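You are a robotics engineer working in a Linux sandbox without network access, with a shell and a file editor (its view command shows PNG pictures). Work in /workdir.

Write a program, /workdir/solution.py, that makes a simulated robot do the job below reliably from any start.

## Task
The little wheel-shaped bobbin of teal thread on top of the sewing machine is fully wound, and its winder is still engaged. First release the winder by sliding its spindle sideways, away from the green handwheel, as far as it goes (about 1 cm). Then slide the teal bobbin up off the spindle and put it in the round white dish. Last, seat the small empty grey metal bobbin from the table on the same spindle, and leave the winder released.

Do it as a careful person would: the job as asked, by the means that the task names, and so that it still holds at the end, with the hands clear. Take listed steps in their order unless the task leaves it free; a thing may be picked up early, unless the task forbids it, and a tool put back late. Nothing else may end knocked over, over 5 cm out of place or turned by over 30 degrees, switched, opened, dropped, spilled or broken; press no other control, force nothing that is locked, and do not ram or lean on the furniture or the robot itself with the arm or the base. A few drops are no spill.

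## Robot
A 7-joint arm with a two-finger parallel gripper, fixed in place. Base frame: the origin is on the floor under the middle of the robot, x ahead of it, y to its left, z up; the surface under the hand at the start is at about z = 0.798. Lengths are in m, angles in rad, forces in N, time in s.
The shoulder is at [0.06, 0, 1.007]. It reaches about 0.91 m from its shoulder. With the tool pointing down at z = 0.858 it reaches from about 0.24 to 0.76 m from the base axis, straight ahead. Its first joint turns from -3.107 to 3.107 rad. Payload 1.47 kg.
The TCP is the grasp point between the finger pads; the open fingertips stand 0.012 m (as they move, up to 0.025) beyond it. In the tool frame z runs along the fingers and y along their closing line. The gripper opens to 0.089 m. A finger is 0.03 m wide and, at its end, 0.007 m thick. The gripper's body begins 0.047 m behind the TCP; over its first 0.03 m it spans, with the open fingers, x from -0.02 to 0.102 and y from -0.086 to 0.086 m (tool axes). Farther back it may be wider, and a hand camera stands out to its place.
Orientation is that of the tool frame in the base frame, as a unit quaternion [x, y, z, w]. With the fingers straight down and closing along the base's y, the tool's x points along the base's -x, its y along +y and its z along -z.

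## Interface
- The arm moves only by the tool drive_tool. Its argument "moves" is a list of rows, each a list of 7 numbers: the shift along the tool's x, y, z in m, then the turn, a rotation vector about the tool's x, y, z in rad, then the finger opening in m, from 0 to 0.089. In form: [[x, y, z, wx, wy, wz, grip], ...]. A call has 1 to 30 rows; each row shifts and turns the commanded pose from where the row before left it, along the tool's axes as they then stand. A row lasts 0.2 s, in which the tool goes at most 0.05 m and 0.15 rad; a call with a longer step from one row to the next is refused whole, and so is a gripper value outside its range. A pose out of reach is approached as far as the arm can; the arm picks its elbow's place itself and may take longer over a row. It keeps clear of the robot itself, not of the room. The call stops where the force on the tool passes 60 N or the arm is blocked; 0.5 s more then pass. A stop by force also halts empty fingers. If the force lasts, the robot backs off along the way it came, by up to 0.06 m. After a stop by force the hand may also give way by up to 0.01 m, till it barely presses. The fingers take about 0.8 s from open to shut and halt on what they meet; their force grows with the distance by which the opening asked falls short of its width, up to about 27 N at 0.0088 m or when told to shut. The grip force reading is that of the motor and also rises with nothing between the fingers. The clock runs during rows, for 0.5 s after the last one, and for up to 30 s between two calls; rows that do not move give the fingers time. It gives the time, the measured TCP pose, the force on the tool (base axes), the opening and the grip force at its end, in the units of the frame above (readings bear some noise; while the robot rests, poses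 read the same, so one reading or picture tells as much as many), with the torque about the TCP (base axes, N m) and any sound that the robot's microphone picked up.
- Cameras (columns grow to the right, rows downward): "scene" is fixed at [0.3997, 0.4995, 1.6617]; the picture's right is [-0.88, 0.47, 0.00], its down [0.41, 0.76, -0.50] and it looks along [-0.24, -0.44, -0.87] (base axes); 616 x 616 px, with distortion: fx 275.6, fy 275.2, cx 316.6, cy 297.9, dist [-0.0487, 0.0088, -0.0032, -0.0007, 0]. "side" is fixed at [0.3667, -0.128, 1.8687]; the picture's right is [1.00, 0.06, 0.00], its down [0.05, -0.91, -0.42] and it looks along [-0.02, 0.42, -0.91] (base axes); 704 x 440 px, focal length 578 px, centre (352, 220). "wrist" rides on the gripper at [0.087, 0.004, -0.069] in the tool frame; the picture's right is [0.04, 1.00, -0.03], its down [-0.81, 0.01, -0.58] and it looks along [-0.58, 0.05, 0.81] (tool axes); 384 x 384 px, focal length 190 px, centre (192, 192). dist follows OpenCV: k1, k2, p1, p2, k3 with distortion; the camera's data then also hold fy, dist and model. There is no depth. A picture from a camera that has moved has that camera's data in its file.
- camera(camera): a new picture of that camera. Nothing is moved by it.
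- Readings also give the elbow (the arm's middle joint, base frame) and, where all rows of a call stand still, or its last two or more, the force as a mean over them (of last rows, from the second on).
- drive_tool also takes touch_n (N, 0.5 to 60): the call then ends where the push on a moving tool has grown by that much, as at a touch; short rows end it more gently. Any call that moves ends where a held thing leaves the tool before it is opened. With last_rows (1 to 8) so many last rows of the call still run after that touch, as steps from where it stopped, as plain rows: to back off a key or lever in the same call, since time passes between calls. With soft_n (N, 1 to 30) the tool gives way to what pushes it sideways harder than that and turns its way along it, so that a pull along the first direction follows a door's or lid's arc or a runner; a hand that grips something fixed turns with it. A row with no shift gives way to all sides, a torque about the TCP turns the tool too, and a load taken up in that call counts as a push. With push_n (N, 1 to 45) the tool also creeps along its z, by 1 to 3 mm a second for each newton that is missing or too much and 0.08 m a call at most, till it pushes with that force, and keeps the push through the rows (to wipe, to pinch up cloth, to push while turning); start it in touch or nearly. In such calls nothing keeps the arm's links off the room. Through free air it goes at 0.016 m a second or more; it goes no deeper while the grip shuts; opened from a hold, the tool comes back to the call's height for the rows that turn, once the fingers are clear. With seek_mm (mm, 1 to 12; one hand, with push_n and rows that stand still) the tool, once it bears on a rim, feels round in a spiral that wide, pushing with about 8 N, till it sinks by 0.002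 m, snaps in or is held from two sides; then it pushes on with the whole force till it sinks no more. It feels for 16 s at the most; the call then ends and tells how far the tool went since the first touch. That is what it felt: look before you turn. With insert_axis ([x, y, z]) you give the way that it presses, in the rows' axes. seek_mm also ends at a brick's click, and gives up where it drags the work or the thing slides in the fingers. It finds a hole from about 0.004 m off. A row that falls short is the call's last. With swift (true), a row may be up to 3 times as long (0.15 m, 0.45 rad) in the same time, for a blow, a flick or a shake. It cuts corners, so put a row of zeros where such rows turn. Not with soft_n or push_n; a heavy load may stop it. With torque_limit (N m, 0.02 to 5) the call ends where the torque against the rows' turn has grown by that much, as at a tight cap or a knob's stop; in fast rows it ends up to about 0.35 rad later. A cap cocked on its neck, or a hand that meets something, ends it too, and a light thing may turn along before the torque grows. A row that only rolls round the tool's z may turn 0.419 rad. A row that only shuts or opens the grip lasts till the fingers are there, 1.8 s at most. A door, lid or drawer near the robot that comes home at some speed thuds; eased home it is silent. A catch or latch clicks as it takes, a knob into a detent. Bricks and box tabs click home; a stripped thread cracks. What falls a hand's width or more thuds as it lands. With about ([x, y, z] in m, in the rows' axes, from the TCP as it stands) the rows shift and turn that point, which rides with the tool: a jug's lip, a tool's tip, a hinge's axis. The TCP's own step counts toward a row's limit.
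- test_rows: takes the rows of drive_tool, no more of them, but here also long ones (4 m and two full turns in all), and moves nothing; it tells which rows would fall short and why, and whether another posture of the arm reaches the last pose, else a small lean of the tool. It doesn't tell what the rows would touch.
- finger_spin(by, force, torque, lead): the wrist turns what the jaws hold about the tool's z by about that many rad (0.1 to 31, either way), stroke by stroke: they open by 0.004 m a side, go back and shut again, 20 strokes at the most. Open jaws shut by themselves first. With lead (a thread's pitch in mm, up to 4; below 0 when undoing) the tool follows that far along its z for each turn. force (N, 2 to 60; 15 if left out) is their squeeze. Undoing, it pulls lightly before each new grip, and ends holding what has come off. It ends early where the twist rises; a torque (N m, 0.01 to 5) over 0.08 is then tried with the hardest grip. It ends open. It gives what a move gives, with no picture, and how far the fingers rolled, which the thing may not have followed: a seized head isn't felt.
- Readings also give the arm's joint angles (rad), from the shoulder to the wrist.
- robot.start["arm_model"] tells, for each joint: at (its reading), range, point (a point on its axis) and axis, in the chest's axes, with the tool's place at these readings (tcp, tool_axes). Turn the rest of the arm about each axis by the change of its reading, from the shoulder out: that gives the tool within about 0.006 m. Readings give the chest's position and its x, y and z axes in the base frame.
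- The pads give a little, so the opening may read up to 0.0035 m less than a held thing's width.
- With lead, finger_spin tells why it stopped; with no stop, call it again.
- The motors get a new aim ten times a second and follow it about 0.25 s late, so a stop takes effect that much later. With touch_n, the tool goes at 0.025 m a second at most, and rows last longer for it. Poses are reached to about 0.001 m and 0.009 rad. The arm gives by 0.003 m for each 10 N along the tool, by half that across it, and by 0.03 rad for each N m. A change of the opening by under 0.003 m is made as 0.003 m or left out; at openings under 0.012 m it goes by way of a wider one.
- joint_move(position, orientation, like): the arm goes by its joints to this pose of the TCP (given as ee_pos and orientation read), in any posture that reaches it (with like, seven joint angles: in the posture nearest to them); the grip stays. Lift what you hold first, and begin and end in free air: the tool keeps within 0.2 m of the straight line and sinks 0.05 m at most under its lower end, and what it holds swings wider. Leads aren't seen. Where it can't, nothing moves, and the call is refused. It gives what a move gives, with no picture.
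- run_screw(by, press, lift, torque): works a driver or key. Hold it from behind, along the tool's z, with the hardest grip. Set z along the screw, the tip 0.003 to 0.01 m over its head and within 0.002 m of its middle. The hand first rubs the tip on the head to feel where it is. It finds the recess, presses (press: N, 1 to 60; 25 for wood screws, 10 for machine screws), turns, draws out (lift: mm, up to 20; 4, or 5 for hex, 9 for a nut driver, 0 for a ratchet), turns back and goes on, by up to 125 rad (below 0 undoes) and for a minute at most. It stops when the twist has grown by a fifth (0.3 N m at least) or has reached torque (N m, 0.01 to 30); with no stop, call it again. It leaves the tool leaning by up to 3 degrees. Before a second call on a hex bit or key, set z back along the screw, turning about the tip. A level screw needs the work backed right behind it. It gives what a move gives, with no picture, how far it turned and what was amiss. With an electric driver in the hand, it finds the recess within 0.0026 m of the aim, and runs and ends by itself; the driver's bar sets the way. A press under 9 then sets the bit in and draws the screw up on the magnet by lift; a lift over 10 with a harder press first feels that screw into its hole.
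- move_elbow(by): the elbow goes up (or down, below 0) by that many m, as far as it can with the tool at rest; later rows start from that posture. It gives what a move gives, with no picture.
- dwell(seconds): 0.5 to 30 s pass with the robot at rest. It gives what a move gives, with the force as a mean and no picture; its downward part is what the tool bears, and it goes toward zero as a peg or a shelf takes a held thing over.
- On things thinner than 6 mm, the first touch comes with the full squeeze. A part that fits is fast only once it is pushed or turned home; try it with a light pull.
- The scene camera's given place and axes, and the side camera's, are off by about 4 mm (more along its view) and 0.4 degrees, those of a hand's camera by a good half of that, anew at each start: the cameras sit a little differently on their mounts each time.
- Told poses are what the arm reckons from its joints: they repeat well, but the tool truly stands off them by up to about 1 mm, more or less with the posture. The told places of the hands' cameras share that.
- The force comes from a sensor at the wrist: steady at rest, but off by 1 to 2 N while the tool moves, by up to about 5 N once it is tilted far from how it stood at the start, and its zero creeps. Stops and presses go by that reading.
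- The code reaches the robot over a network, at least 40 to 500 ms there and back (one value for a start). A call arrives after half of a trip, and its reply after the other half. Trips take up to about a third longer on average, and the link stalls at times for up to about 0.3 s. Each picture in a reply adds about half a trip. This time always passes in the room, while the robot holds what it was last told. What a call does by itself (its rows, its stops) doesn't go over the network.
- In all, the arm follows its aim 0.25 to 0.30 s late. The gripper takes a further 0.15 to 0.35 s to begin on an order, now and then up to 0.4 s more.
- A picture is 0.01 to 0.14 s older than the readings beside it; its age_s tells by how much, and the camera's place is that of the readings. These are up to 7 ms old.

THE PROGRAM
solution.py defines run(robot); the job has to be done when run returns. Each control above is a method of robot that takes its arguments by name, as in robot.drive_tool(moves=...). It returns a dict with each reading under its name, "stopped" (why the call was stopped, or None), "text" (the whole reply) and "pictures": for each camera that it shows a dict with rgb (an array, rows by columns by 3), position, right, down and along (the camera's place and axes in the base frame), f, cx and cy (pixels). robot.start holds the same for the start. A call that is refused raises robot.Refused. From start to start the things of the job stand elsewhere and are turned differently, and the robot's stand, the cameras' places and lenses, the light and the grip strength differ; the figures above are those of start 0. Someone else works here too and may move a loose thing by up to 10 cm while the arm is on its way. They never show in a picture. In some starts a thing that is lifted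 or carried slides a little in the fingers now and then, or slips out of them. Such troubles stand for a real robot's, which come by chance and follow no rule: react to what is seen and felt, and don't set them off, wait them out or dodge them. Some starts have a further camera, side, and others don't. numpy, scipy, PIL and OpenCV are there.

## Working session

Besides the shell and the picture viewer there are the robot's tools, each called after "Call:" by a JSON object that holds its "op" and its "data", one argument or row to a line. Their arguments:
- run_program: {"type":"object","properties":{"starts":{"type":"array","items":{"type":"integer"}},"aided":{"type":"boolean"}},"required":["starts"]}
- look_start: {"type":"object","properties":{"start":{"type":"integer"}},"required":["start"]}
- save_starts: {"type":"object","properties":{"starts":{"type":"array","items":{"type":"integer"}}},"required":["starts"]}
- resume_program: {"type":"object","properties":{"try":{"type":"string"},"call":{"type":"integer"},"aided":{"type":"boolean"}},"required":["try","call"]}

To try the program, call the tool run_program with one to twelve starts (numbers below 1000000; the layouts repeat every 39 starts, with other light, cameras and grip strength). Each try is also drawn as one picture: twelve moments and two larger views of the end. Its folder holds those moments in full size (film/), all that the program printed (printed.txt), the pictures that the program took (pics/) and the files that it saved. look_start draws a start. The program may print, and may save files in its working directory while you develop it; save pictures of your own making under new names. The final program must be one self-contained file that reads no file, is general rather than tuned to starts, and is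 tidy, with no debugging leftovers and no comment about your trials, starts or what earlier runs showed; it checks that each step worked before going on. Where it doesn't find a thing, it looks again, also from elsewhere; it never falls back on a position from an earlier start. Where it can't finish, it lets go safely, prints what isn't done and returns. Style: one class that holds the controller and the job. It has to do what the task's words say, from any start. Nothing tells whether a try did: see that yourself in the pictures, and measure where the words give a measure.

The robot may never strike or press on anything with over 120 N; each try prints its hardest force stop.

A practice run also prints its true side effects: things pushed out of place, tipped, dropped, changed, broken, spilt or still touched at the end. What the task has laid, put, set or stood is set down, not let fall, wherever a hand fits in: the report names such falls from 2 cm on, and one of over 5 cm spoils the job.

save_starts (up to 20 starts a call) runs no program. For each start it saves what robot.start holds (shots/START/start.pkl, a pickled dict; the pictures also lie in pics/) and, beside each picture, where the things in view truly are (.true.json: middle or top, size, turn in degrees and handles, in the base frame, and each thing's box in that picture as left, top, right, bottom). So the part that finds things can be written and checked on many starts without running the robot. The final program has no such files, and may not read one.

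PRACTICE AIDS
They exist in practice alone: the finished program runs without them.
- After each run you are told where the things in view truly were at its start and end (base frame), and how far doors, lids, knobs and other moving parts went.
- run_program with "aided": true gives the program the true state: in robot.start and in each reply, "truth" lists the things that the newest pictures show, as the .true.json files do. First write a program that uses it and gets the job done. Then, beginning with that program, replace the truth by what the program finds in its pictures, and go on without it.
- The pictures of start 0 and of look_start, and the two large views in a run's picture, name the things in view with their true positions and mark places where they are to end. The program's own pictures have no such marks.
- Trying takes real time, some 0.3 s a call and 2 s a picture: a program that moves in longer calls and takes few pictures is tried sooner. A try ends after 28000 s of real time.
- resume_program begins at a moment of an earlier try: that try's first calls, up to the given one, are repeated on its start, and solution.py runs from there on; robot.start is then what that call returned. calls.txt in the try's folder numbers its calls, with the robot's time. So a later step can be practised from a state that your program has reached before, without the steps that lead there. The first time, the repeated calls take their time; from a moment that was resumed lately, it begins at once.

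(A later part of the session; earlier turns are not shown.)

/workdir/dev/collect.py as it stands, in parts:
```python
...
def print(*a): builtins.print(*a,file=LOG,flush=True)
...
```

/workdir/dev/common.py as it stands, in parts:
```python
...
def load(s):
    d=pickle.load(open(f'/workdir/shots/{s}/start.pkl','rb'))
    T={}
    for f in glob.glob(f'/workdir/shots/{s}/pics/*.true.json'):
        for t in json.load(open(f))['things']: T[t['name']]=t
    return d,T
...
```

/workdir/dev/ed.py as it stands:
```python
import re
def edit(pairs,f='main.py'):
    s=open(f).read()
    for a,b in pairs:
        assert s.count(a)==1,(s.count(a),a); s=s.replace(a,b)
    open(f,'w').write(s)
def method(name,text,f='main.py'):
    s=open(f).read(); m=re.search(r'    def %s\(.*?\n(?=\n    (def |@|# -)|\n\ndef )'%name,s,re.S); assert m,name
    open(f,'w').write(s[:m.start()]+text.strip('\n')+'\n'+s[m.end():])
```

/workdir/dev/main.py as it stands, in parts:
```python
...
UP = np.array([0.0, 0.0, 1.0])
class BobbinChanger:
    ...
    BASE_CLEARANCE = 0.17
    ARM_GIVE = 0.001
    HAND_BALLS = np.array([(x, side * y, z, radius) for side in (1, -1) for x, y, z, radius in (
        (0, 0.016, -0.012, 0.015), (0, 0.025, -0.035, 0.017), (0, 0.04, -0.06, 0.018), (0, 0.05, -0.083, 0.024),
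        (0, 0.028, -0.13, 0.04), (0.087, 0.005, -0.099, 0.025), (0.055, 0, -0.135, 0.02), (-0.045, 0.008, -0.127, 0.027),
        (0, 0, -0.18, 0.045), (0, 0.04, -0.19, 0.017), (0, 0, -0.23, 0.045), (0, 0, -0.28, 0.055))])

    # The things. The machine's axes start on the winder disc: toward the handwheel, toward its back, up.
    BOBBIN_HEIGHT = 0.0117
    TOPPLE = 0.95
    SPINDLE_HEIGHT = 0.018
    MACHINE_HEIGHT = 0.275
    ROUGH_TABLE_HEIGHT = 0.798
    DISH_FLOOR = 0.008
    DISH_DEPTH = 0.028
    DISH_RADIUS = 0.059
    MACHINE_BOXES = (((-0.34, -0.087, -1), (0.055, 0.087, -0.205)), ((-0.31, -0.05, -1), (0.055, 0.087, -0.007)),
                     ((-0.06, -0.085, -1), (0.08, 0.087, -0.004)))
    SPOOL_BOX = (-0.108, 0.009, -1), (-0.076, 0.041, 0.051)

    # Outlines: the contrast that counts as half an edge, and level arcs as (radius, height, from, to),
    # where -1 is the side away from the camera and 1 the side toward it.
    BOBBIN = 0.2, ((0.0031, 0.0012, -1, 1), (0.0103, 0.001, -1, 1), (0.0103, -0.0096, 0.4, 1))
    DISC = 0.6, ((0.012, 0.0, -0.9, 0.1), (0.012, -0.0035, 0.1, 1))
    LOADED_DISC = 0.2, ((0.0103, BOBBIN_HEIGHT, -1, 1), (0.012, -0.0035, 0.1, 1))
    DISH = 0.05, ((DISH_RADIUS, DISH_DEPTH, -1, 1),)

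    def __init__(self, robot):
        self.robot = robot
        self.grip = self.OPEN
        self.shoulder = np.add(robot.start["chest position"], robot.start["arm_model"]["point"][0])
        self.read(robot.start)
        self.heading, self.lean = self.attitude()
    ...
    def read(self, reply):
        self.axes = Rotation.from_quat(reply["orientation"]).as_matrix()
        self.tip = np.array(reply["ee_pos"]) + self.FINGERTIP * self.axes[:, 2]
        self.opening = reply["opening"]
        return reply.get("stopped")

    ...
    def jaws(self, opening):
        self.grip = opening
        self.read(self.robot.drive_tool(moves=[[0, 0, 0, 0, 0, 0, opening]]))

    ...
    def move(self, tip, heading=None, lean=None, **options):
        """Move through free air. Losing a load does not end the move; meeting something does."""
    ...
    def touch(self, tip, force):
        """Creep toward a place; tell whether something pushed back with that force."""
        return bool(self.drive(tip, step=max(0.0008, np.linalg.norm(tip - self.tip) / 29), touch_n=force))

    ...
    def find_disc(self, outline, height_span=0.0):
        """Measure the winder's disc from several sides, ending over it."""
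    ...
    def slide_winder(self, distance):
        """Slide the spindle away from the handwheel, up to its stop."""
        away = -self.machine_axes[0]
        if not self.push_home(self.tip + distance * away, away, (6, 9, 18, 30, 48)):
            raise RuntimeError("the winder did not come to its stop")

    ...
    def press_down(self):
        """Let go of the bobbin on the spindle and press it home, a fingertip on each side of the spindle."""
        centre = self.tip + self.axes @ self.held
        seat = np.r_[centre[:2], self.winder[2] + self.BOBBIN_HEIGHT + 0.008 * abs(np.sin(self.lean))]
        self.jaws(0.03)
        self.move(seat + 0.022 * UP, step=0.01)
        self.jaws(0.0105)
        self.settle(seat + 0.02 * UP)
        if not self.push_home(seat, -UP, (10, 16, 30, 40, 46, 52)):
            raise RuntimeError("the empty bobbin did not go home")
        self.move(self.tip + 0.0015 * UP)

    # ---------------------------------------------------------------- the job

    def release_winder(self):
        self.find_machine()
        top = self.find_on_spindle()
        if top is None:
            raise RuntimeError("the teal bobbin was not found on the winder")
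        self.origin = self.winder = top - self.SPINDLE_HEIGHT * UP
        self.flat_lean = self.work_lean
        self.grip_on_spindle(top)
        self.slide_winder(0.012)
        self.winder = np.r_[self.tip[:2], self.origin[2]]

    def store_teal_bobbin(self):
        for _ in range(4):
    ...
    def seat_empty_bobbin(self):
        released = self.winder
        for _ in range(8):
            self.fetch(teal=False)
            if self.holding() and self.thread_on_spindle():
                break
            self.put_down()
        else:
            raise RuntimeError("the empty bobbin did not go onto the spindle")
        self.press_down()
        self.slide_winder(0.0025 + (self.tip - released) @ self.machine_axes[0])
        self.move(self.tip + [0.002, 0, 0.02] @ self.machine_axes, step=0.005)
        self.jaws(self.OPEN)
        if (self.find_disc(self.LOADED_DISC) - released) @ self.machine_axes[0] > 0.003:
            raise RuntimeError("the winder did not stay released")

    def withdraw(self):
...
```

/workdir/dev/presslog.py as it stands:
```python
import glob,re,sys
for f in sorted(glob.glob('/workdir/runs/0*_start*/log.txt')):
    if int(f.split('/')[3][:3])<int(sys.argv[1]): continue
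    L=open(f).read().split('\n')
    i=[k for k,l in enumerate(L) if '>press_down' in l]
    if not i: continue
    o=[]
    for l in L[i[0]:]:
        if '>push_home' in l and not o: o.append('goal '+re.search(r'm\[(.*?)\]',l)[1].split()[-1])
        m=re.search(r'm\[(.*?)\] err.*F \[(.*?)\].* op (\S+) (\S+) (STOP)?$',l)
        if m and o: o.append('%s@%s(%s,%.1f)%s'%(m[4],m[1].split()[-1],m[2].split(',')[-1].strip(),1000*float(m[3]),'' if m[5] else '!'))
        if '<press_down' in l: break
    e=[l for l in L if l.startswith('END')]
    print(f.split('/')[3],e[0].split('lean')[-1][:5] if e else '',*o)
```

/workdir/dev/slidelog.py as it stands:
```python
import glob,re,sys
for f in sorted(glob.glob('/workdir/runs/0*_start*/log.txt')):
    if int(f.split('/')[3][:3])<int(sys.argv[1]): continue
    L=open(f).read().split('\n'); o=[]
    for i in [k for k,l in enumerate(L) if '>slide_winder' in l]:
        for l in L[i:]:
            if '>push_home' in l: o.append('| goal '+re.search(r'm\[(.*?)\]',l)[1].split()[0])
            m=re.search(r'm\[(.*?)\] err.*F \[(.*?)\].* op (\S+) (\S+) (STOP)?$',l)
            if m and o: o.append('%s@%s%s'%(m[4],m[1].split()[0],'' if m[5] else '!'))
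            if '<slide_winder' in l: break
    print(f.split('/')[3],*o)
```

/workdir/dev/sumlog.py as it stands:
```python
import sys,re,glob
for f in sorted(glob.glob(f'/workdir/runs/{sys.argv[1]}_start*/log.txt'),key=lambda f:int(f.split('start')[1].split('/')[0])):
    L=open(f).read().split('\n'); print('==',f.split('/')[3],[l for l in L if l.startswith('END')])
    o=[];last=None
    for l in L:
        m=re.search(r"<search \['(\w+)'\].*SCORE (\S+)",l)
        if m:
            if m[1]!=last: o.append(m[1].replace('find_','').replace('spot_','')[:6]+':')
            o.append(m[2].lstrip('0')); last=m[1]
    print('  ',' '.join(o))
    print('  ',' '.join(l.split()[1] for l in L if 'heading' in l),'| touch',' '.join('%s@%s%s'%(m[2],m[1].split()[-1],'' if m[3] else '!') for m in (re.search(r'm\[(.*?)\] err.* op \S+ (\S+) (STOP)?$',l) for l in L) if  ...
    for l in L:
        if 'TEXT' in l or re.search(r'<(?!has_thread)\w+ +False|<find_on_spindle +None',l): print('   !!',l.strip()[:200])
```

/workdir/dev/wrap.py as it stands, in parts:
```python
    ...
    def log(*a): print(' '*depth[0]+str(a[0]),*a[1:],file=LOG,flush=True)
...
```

```bash
cd /workdir/dev && python3 presslog.py 26; python3 slidelog.py 26; python3 thr.py 26; sed -n '/<look_at_held/,$p' ../runs/026_start55/log.txt | cut -c1-150;  sed -n '/>press_down/,$p' ../runs/026_start58/log.txt | cut -c1-150 | head -24; python3 sumlog.py 026 | grep -E '^==|!!'
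```

```text
026_start24  0.0 goal 12.2 10@11.9(0.9,9.9) 16@11.9(0.5,9.9)
026_start45  0.0 goal 12.4 10@12.3(0.9,10.6) 16@12.3(1.1,10.6)
026_start53  0.0 goal 12.2 10@11.9(0.6,10.1) 16@11.6(1.5,10.1)
026_start54  0.0 goal 11.8 10@11.4(0.5,10.5) 16@11.3(0.8,10.5)
026_start55  0.0 goal 11.3 10@24.8(0.4,10.7) 16@23.2(1.1,10.7) 30@20.8(2.1,10.7) 40@11.1(3.4,5.5)
026_start56  0.09 goal 13. 10@12.6(1.0,10.4) 16@12.5(1.8,10.4)
026_start58  0.03 goal 12.6 10@25.5(-0.1,9.9) 16@23.7(0.3,9.9) 30@21.3(0.7,9.9) 40@12.5(2.3,9.9)
026_start59  0.0 goal 11.6 10@11.3(0.6,10.4) 16@11.2(1.3,10.4)
026_start60  0.01 goal 12.1 10@11.6(1.0,9.9) 16@11.5(0.9,9.9)
026_start62  0.0 goal 12. 10@11.4(0.6,9.9) 16@11.5(0.9,9.9)
026_start24 | goal -12.2 6@-12.4 9@-12.3 | goal -14.6 6@-14.5 9@-14.8
026_start45 | goal -13. 6@-12.7 9@-12.9 | goal -15. 6@-15.2 9@-15.3
026_start53 | goal -12.4 6@-11.6 9@-11.7 | goal -14.4 6@-14. 9@-14.1
026_start54 | goal -11.7 6@0.4 9@-12.1 18@-12. | goal -14.2 6@-14.2 9@-14.4
026_start55 | goal -13.1 6@-13.1 9@-13.3 | goal -15.1 6@-16.1 9@-19.9 18@-43.6!
026_start56 | goal -13.1 6@-12.8 9@-12.8 | goal -15.2 6@-15.6 9@-15.9
026_start58 | goal -12.7 6@-12.1 9@-12.2 | goal -14.5 6@-14.5 9@-14.5
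026_start59 | goal -12.2 6@-12. 9@-12.1 | goal -14.4 6@-14.4 9@-14.7
026_start60 | goal -12. 6@-11.6 9@-11.6 | goal -13.9 6@-14.1 9@-14.2
026_start62 | goal -12.9 6@-12.9 9@-12.9 | goal -14.8 6@-14.7 9@-14.9
026_start24 0.00 n 1 True disc err [-0.2 -0.1  0.5] held err [-0.6 -0.1  5.8] aim err [ 0.6  0.1]
026_start45 0.00 n 1 True disc err [-0.5  0.7  0.7] held err [-0.4  0.3  7.3] aim err [-0.4  0.2]
026_start53 0.00 n 1 True disc err [ 0.1 -0.1  0.5] held err [ 0.9  0.5  6.0] aim err [-0.4 -0.3]
026_start54 0.00 n 1 True disc err [ 0.4  0.9  0.1] held err [-0.3  0.8  6.0] aim err [ 0.9  0.4]
026_start55 0.00 n 1 True disc err [-0.9  0.3 -0.4] held err [-0.4  0.0  5.7] aim err [-0.7  0.5]
026_start56 0.10 n 1 True disc err [-0.9  0.7  0.5] held err [-0.7  0.6  6.3] aim err [-0.3 -0.2]
026_start58 0.04 n 1 True disc err [ 0.0  0.1  0.6] held err [-0.5  0.8  5.5] aim err [ 0.3 -0.1]
026_start59 0.00 n 1 True disc err [ 0.1  0.1 -0.1] held err [-0.4 -0.2  5.6] aim err [ 0.7  0.4]
026_start60 0.01 n 1 True disc err [ 0.7  0.8  0.3] held err [ 0.4  0.8  5.8] aim err [ 0.7  0.3]
026_start62 0.00 n 1 True disc err [-0.4 -0.3  0.3] held err [-0.5 -0.1  4.8] aim err [ 0.2 -0.3]
[-0.2  0.3  0.3 -0.2  0.3  5.9  0.1  0.1] [ 0.5  0.4  0.3  0.5  0.4  0.6  0.6  0.3]
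  <look_at_held  [-0.2 -0.8  3.2] held [ -0.8   0.4 -14.9]
  drive t=139 m[-12.7   1.3  20.9] err [0.5 0.2 0.5] F [-0.4, 0.2, 0.2] q4 1.276 op 0.02  
  drive t=140 m[-13.5   1.3  21.1] err [-0.6  0.1  0.4] F [-0.2, 0.4, 0.0] q4 1.276 op 0.02  
  drive t=144 m[-13.1   1.   10.2] err [ 0.1 -0.1 13.8] F [-0.1, -0.2, -1.5] q4 1.337 op 0.02 3 STOP
  drive t=145 m[-13.    0.3  10.4] err [0.1 6.3 0.2] F [0.3, 0.2, -0.6] q4 1.34 op 0.02 4 STOP
  drive t=146 m[-13.2   0.6  10.6] err [-0.1 -0.3  0.4] F [-0.1, 0.3, 0.1] q4 1.323 op 0.02  
  drive t=149 m[-12.7   0.7  10.3] err [ 0.3 -0.2 30.1] F [0.3, 0.4, 0.6] q4 1.34 op 0.02 10 STOP
 <thread_on_spindle  True
 >press_down
  jaws 0.03 0.0296 [-0.1, 0.4, 0.5]
  drive t=151 m[-12.8  -0.4  32.7] err [-0.4 -0.3 -0.6] F [-0.3, 0.2, -0.1] q4 1.23 op 0.0296  
  jaws 0.0105 0.0107 [-0.2, 0.1, -0.1]
  drive t=154 m[-12.7  -0.6  31.8] err [-0.3 -0.4  0.5] F [0.1, 0.1, 0.1] q4 1.237 op 0.0107  
  drive t=155 m[-13.    0.5  31.6] err [-0.5  0.8  0.1] F [-0.1, 0.0, 0.2] q4 1.241 op 0.0107  
  drive t=156 m[-13.    0.5  31.6] err [-0.3  0.3  0.2] F [0.0, 0.0, 0.2] q4 1.241 op 0.0107  
  drive t=158 m[-11.8  -0.4  31.1] err [ 1.  -0.6 -0.3] F [-0.1, 0.0, 0.1] q4 1.25 op 0.0107  
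  drive t=159 m[-11.8  -0.5  31.2] err [ 0.3 -0.2  0. ] F [-0.2, 0.0, 0.2] q4 1.23 op 0.0107  
  >push_home m[-12.4  -0.2  11.3] [   -0.    -0. -1000.] .
   drive t=162 m[-12.1  -0.2  24.8] err [-0.3  0.3 30.5] F [-0.2, 0.2, 0.4] q4 1.276 op 0.0107 10 STOP
   drive t=165 m[-11.8   0.1  23.2] err [ 0.4  0.4 34.9] F [-0.2, -0.4, 1.1] q4 1.283 op 0.0107 16 STOP
   drive t=169 m[-11.8   0.2  20.8] err [ 0.   0.  46.5] F [0.5, 0.4, 2.1] q4 1.3 op 0.0107 30 STOP
   drive t=174 m[-12.2   0.8  11.1] err [-0.4  0.6 46.9] F [-0.9, -0.4, 3.4] q4 1.374 op 0.0055 40 STOP
  <push_home  True
  TEXT stopped in row 1: the held thing left the tool; the commanded pose is now the measured one []
  drive t=175 m[-11.3   0.9  11.1] err [ 0.9  0.1 -1.5] F [-0.4, -0.3, 1.1] q4 1.328 op 0.0107  STOP
  jaws 0.0105 0.0107 [-0.1, -0.1, 0.3]
  drive t=177 m[-12.5   0.3  12.3] err [-0.4 -0.4 -0.3] F [0.0, 0.2, 0.2] q4 1.326 op 0.0107  
 <press_down  None
 >slide_winder 0.002556
  >push_home m[-15.1   0.3  12.3] [-779.   627.1   -0. ] .
   drive t=180 m[-16.1   0.3  13. ] err [12.   0.   0.7] F [1.7, -1.0, 0.9] q4 1.318 op 0.0113 6 STOP
   drive t=184 m[-19.9   0.3  13.6] err [12.1  0.1  0.6] F [-0.2, 0.3, 0.0] q4 1.321 op 0.0107 9 STOP
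   drive t=190 m[-43.6  -0.4  12.4] err [ 1.3 -0.3 -1.2] F [-0.1, 0.0, 0.4] q4 1.306 op 0.0107 18 
  <push_home  False
>withdraw
 >put_down
 <put_down  None
 drive t=191 m[-43.8  -0.4  75.3] err [-0.2 -0.   0.6] F [-0.2, 0.0, 0.2] q4 0.977 op 0.0107  
 drive t=194 m[   1.  -199.8   73.9] err [-0.8 -0.7 -0.8] F [-0.5, 0.1, 0.0] q4 1.841 op 0.0107  
 drive t=194 m[   2.  -198.4   75.5] err [0.3 0.8 0.8] F [-0.1, 0.2, 0.5] q4 1.831 op 0.0107  
 drive t=196 m[   1.3 -198.1  175.3] err [-0.7  0.3 -0.2] F [-0.1, 0.2, -0.1] q4 1.358 op 0.0107  
<withdraw  None
END t 195.7 cpu 7 lean 0.0
 >press_down
  jaws 0.03 0.0299 [-0.3, 0.1, 0.4]
  drive t=193 m[-11.7   0.4  34.4] err [ 0.3 -0.1 -0.2] F [-0.2, -0.2, 0.3] q4 0.803 op 0.0299  
  jaws 0.0105 0.0099 [-0.2, -0.3, 0.2]
  drive t=196 m[-12.5   0.5  32.3] err [-0.5  0.  -0.3] F [-0.1, 0.0, 0.1] q4 0.869 op 0.0099  
  drive t=198 m[-12.5   0.4  32.3] err [-0.2 -0.1 -0.1] F [0.1, 0.1, 0.1] q4 0.826 op 0.0099  
  drive t=199 m[-12.    0.4  32.9] err [ 0.3 -0.   0.5] F [0.0, 0.2, 0.1] q4 0.812 op 0.0099  
  >push_home m[-12.    0.5  12.6] [   -0.    -0. -1000.] .
   drive t=203 m[-12.1   0.8  25.5] err [-0.2  0.4 29.9] F [0.0, 0.2, -0.1] q4 0.918 op 0.0099 10 STOP
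   drive t=207 m[-12.1   0.7  23.7] err [ 0.  -0.1 34.1] F [-0.1, -0.2, 0.3] q4 0.918 op 0.0099 16 STOP
   drive t=212 m[-11.7   0.4  21.3] err [ 0.4 -0.3 45.7] F [-0.6, -0.2, 0.7] q4 1.009 op 0.0099 30 STOP
   drive t=218 m[-11.2   1.6  12.5] err [ 0.6  1.2 46.9] F [-1.7, -1.2, 2.3] q4 1.096 op 0.0099 40 STOP
  <push_home  True
  drive t=219 m[-10.8   1.9  13.1] err [ 0.4  0.3 -0.9] F [0.4, -0.3, 0.0] q4 0.976 op 0.0099  
 <press_down  None
 >slide_winder 0.0037
  >push_home m[-14.5   1.9  13.1] [-669.1  743.2   -0. ] .
   drive t=222 m[-14.5   1.8  12.8] err [12.9 -0.1 -0.3] F [1.6, -1.1, -0.3] q4 0.97 op 0.0103 6 STOP
   drive t=226 m[-14.5   1.8  12.8] err [16.  0.  0.] F [1.1, -3.0, 0.5] q4 0.972 op 0.0103 9 STOP
  <push_home  True
 <slide_winder  None
 drive t=228 m[-13.8   1.6  32.5] err [-1.3 -0.1 -0.3] F [0.2, -0.3, -0.1] q4 0.829 op 0.0099  
 jaws 0.036 0.0361 [0.0, -0.3, -0.1]
 >find_disc .
== 026_start24 ['END t 192.7 cpu 7 lean 0.0']
== 026_start45 ['END t 213.8 cpu 7 lean 0.0']
== 026_start53 ['END t 185.2 cpu 7 lean 0.0']
== 026_start54 ['END t 203.8 cpu 7 lean 0.0']
== 026_start55 ['END t 195.7 cpu 7 lean 0.0']
   !! TEXT stopped in row 1: the held thing left the tool; the commanded pose is now the measured one []
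   !! <push_home  False
== 026_start56 ['END t 223.9 cpu 7 lean 0.095']
== 026_start58 ['END t 243.2 cpu 7 lean 0.035']
== 026_start59 ['END t 256.6 cpu 10 lean 0.0']
== 026_start60 ['END t 203.3 cpu 7 lean 0.015']
== 026_start62 ['END t 177.9 cpu 6 lean 0.0']
```

```bash
cd /workdir/dev && python3 - <<'E'
import pickle,cv2,numpy as np,glob
P=pickle.load(open('../runs/026_start58/log.pkl','rb'))
ims=[cv2.resize(e['pic']['rgb'][80:304,80:304],None,fx=2.3,fy=2.3,interpolation=cv2.INTER_CUBIC) for e in P[-3:]]
cv2.imwrite('a.png',np.hstack(ims)[:,:,::-1])
for e in P[-3:]: print(e['T']['empty bobbin'],e['T']['bobbin winder']['centre'])
E
grep PIC ../runs/026_start58/log.txt | sed -n '1,2p;$p'
```

```text
{'name': 'empty bobbin', 'centre': [0.558, 0.322, 1.091], 'size': [0.021, 0.021, 0.012], 'yaw': -126.0, 'tilt': 3, 'foot_top_z': [1.084, 1.097]} [0.558, 0.322, 1.084]
{'name': 'empty bobbin', 'centre': [0.558, 0.322, 1.091], 'size': [0.021, 0.021, 0.012], 'yaw': -126.0, 'tilt': 3, 'foot_top_z': [1.084, 1.097]} [0.558, 0.322, 1.084]
{'name': 'empty bobbin', 'centre': [0.558, 0.322, 1.091], 'size': [0.021, 0.021, 0.012], 'yaw': -126.0, 'tilt': 3, 'foot_top_z': [1.084, 1.097]} [0.558, 0.322, 1.084]
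  PIC 0 ('b', 'm[ 0.  0. 13.]', 7) ('e', 'm[ 102. -199. -268.]', 0) 0.012
  PIC 1 ('b', 'm[ 0.  0. 13.]', 7) ('e', 'm[ 102. -199. -268.]', 0) 0.012
  PIC 26 ('b', 'm[-110.9 -283.4 -261. ]', 0) ('e', 'm[-12.   -0.1   7. ]', 3) 0.0
```

View /workdir/dev/a.png

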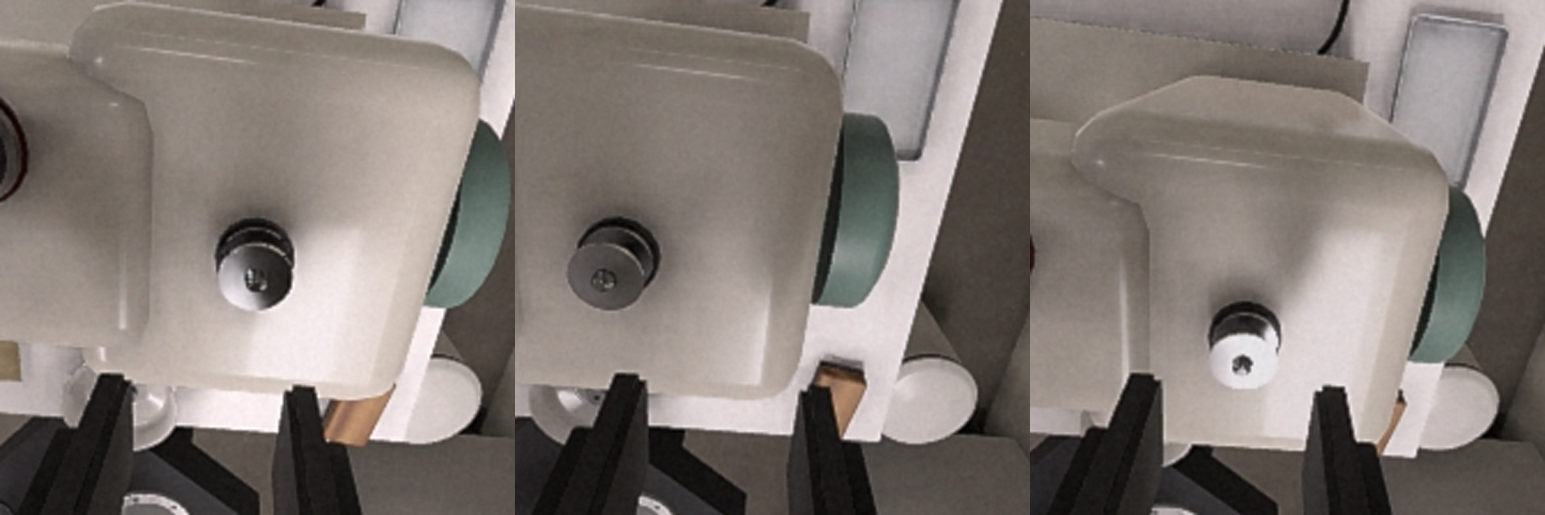

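```bash
cd /workdir/dev && cp main.py main_v5.py && python3 - <<'E'
from ed import *
edit([("""            raise RuntimeError("the empty bobbin did not go home")
        self.move(self.tip + 0.0015 * UP)
""",'''            raise RuntimeError("the empty bobbin did not go home")
        self.move(self.tip + 0.002 * UP)

    def leave_released(self, released):
        """Push the seated bobbin against the winder's stop with one open finger, and see that it stays there."""
        self.jaws(self.OPEN)
        for _ in range(3):
            self.touch(np.r_[self.tip[:2], self.winder[2] + 0.005], 3)
            self.slide_winder(self.OPEN / 2 - self.BOBBIN_RADIUS + (self.tip - released) @ self.machine_axes[0])
            self.move(self.tip + 0.006 * self.machine_axes[0], step=0.003)
            self.move(self.tip + 0.03 * UP, step=0.01)
            self.winder = self.find_disc(self.LOADED_DISC)
            if (self.winder - released) @ self.machine_axes[0] < 0.002:
                return
            self.move(np.r_[self.winder[:2], self.tip[2]])
        raise RuntimeError("the winder did not stay released")
'''),
("""        self.slide_winder(0.0025 + (self.tip - released) @ self.machine_axes[0])
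        self.move(self.tip + [0.002, 0, 0.02] @ self.machine_axes, step=0.005)
        self.jaws(self.OPEN)
        if (self.find_disc(self.LOADED_DISC) - released) @ self.machine_axes[0] > 0.003:
            raise RuntimeError("the winder did not stay released")
""","""        self.leave_released(released)
"""),
("    BOBBIN_HEIGHT = 0.0117\n","    BOBBIN_HEIGHT = 0.0117\n    BOBBIN_RADIUS = 0.0103\n"),
("(0.0103, 0.001, -1, 1), (0.0103, -0.0096, 0.4, 1))","(BOBBIN_RADIUS, 0.001, -1, 1), (BOBBIN_RADIUS, -0.0096, 0.4, 1))"),
("((0.0103, BOBBIN_HEIGHT, -1, 1)","((BOBBIN_RADIUS, BOBBIN_HEIGHT + 0.001, -1, 1)")])
E
cat main.py wrap.py > ../solution.py; python3 -c "import ast;ast.parse(open('/workdir/solution.py').read())"; python3 sumlog.py 026 | grep -A2 -E 'start(59|58|56)' | cut -c1-520
```

```text
== 026_start56 ['END t 223.9 cpu 7 lean 0.095']
   machin: 1.89 2.00 on_spi: .61 .59 calibr: 5.10 on_spi: .54 disc: .45 dish: .57 .58 .44 .47 .58 bobbin: .54 .46 close_: .48 .52 pick_u: .55 .42 disc: .46 look_a: .61 disc: .52
   0.0/0.10/18 0.0/0.10/32 | touch 3@2.5! 6@2.3 9@2.3 8@27.1! 6@-216.7! 6@-252.7! 2.5@-265.8 6@-225.5! 6@-248.5! 2.5@-273.3 3@11.8 4@11.8 10@2.2 10@12.6 16@12.5 6@14.1 9@14.3 | [' [ 2.1  0.1 -9.5]', ' [ 2.1  0.1 -9.4]']  ('b', 'm[-104.4 -222.2 -262. ]', 0) ('e', 'm[-12.2  -0.7   5. ]', 0) 0.0
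== 026_start58 ['END t 243.2 cpu 7 lean 0.035']
   machin: 1.63 1.84 on_spi: .61 .55 calibr: 5.51 on_spi: .50 disc: .48 dish: .61 .63 .46 .53 .61 bobbin: .59 .54 close_: .48 .53 pick_u: .50 .52 disc: .46 look_a: .68 disc: .50
   0.0/0.04/18 1.1/0.04/19 | touch 3@3.3! 6@3.2 9@2.8 8@2.9 6@-218.7! 6@-251.9! 2.5@-265.7 6@-224.6! 6@-251.6! 2.5@-273.9 3@15.3 4@15.2 10@15.2 10@25.5 16@23.7 30@21.3 40@12.5 6@12.8 9@12.8 | [' [  1.8   0.3 -10.4]', ' [  1.8  -0.3 -10. ]']  ('b', 'm[-110.9 -283.4 -261. ]', 0) ('e', 'm[-12.   -0.1   7. ]', 3) 0.0
== 026_start59 ['END t 256.6 cpu 10 lean 0.0']
   machin: 1.71 2.01 on_spi: .62 .58 calibr: 4.90 on_spi: .54 disc: .47 dish: .59 .61 .47 .58 .64 bobbin: .46 .43 close_: .54 .45 pick_u: .38 .43 dish: .58 bobbin: .13 .22 .53 close_: .46 .53 pick_u: .54 .50 disc: .48 look_a: .68 disc: .52
   0.8/0.00/18 1.4/0.40/12 0.6/0.40/20 0.0/0.00/28 | touch 3@3.4! 6@3.6 9@3.6 8@28.2! 6@-214.6! 6@-249.2! 2.5@-267.2 6@-222.! 6@-247.5! 2.5@-269.3 2.5@-268. 6@-222.6! 6@-249.3! 2.5@-275.1 3@12.5 4@12.5 10@0.5 10@11.3 16@11.2 6@12.4 9@12.4 | [' [ 1.3 -0.4 -5.7]', ' [ -0.7  -0.1 -10.7]', ' [ -0.7  -0.3 -10.3]']  ('b', 'm[ -32.1 -192.9 -262. ]', 0) ('e', 'm[-12.    0.3   5. ]', 0) 0.0
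```

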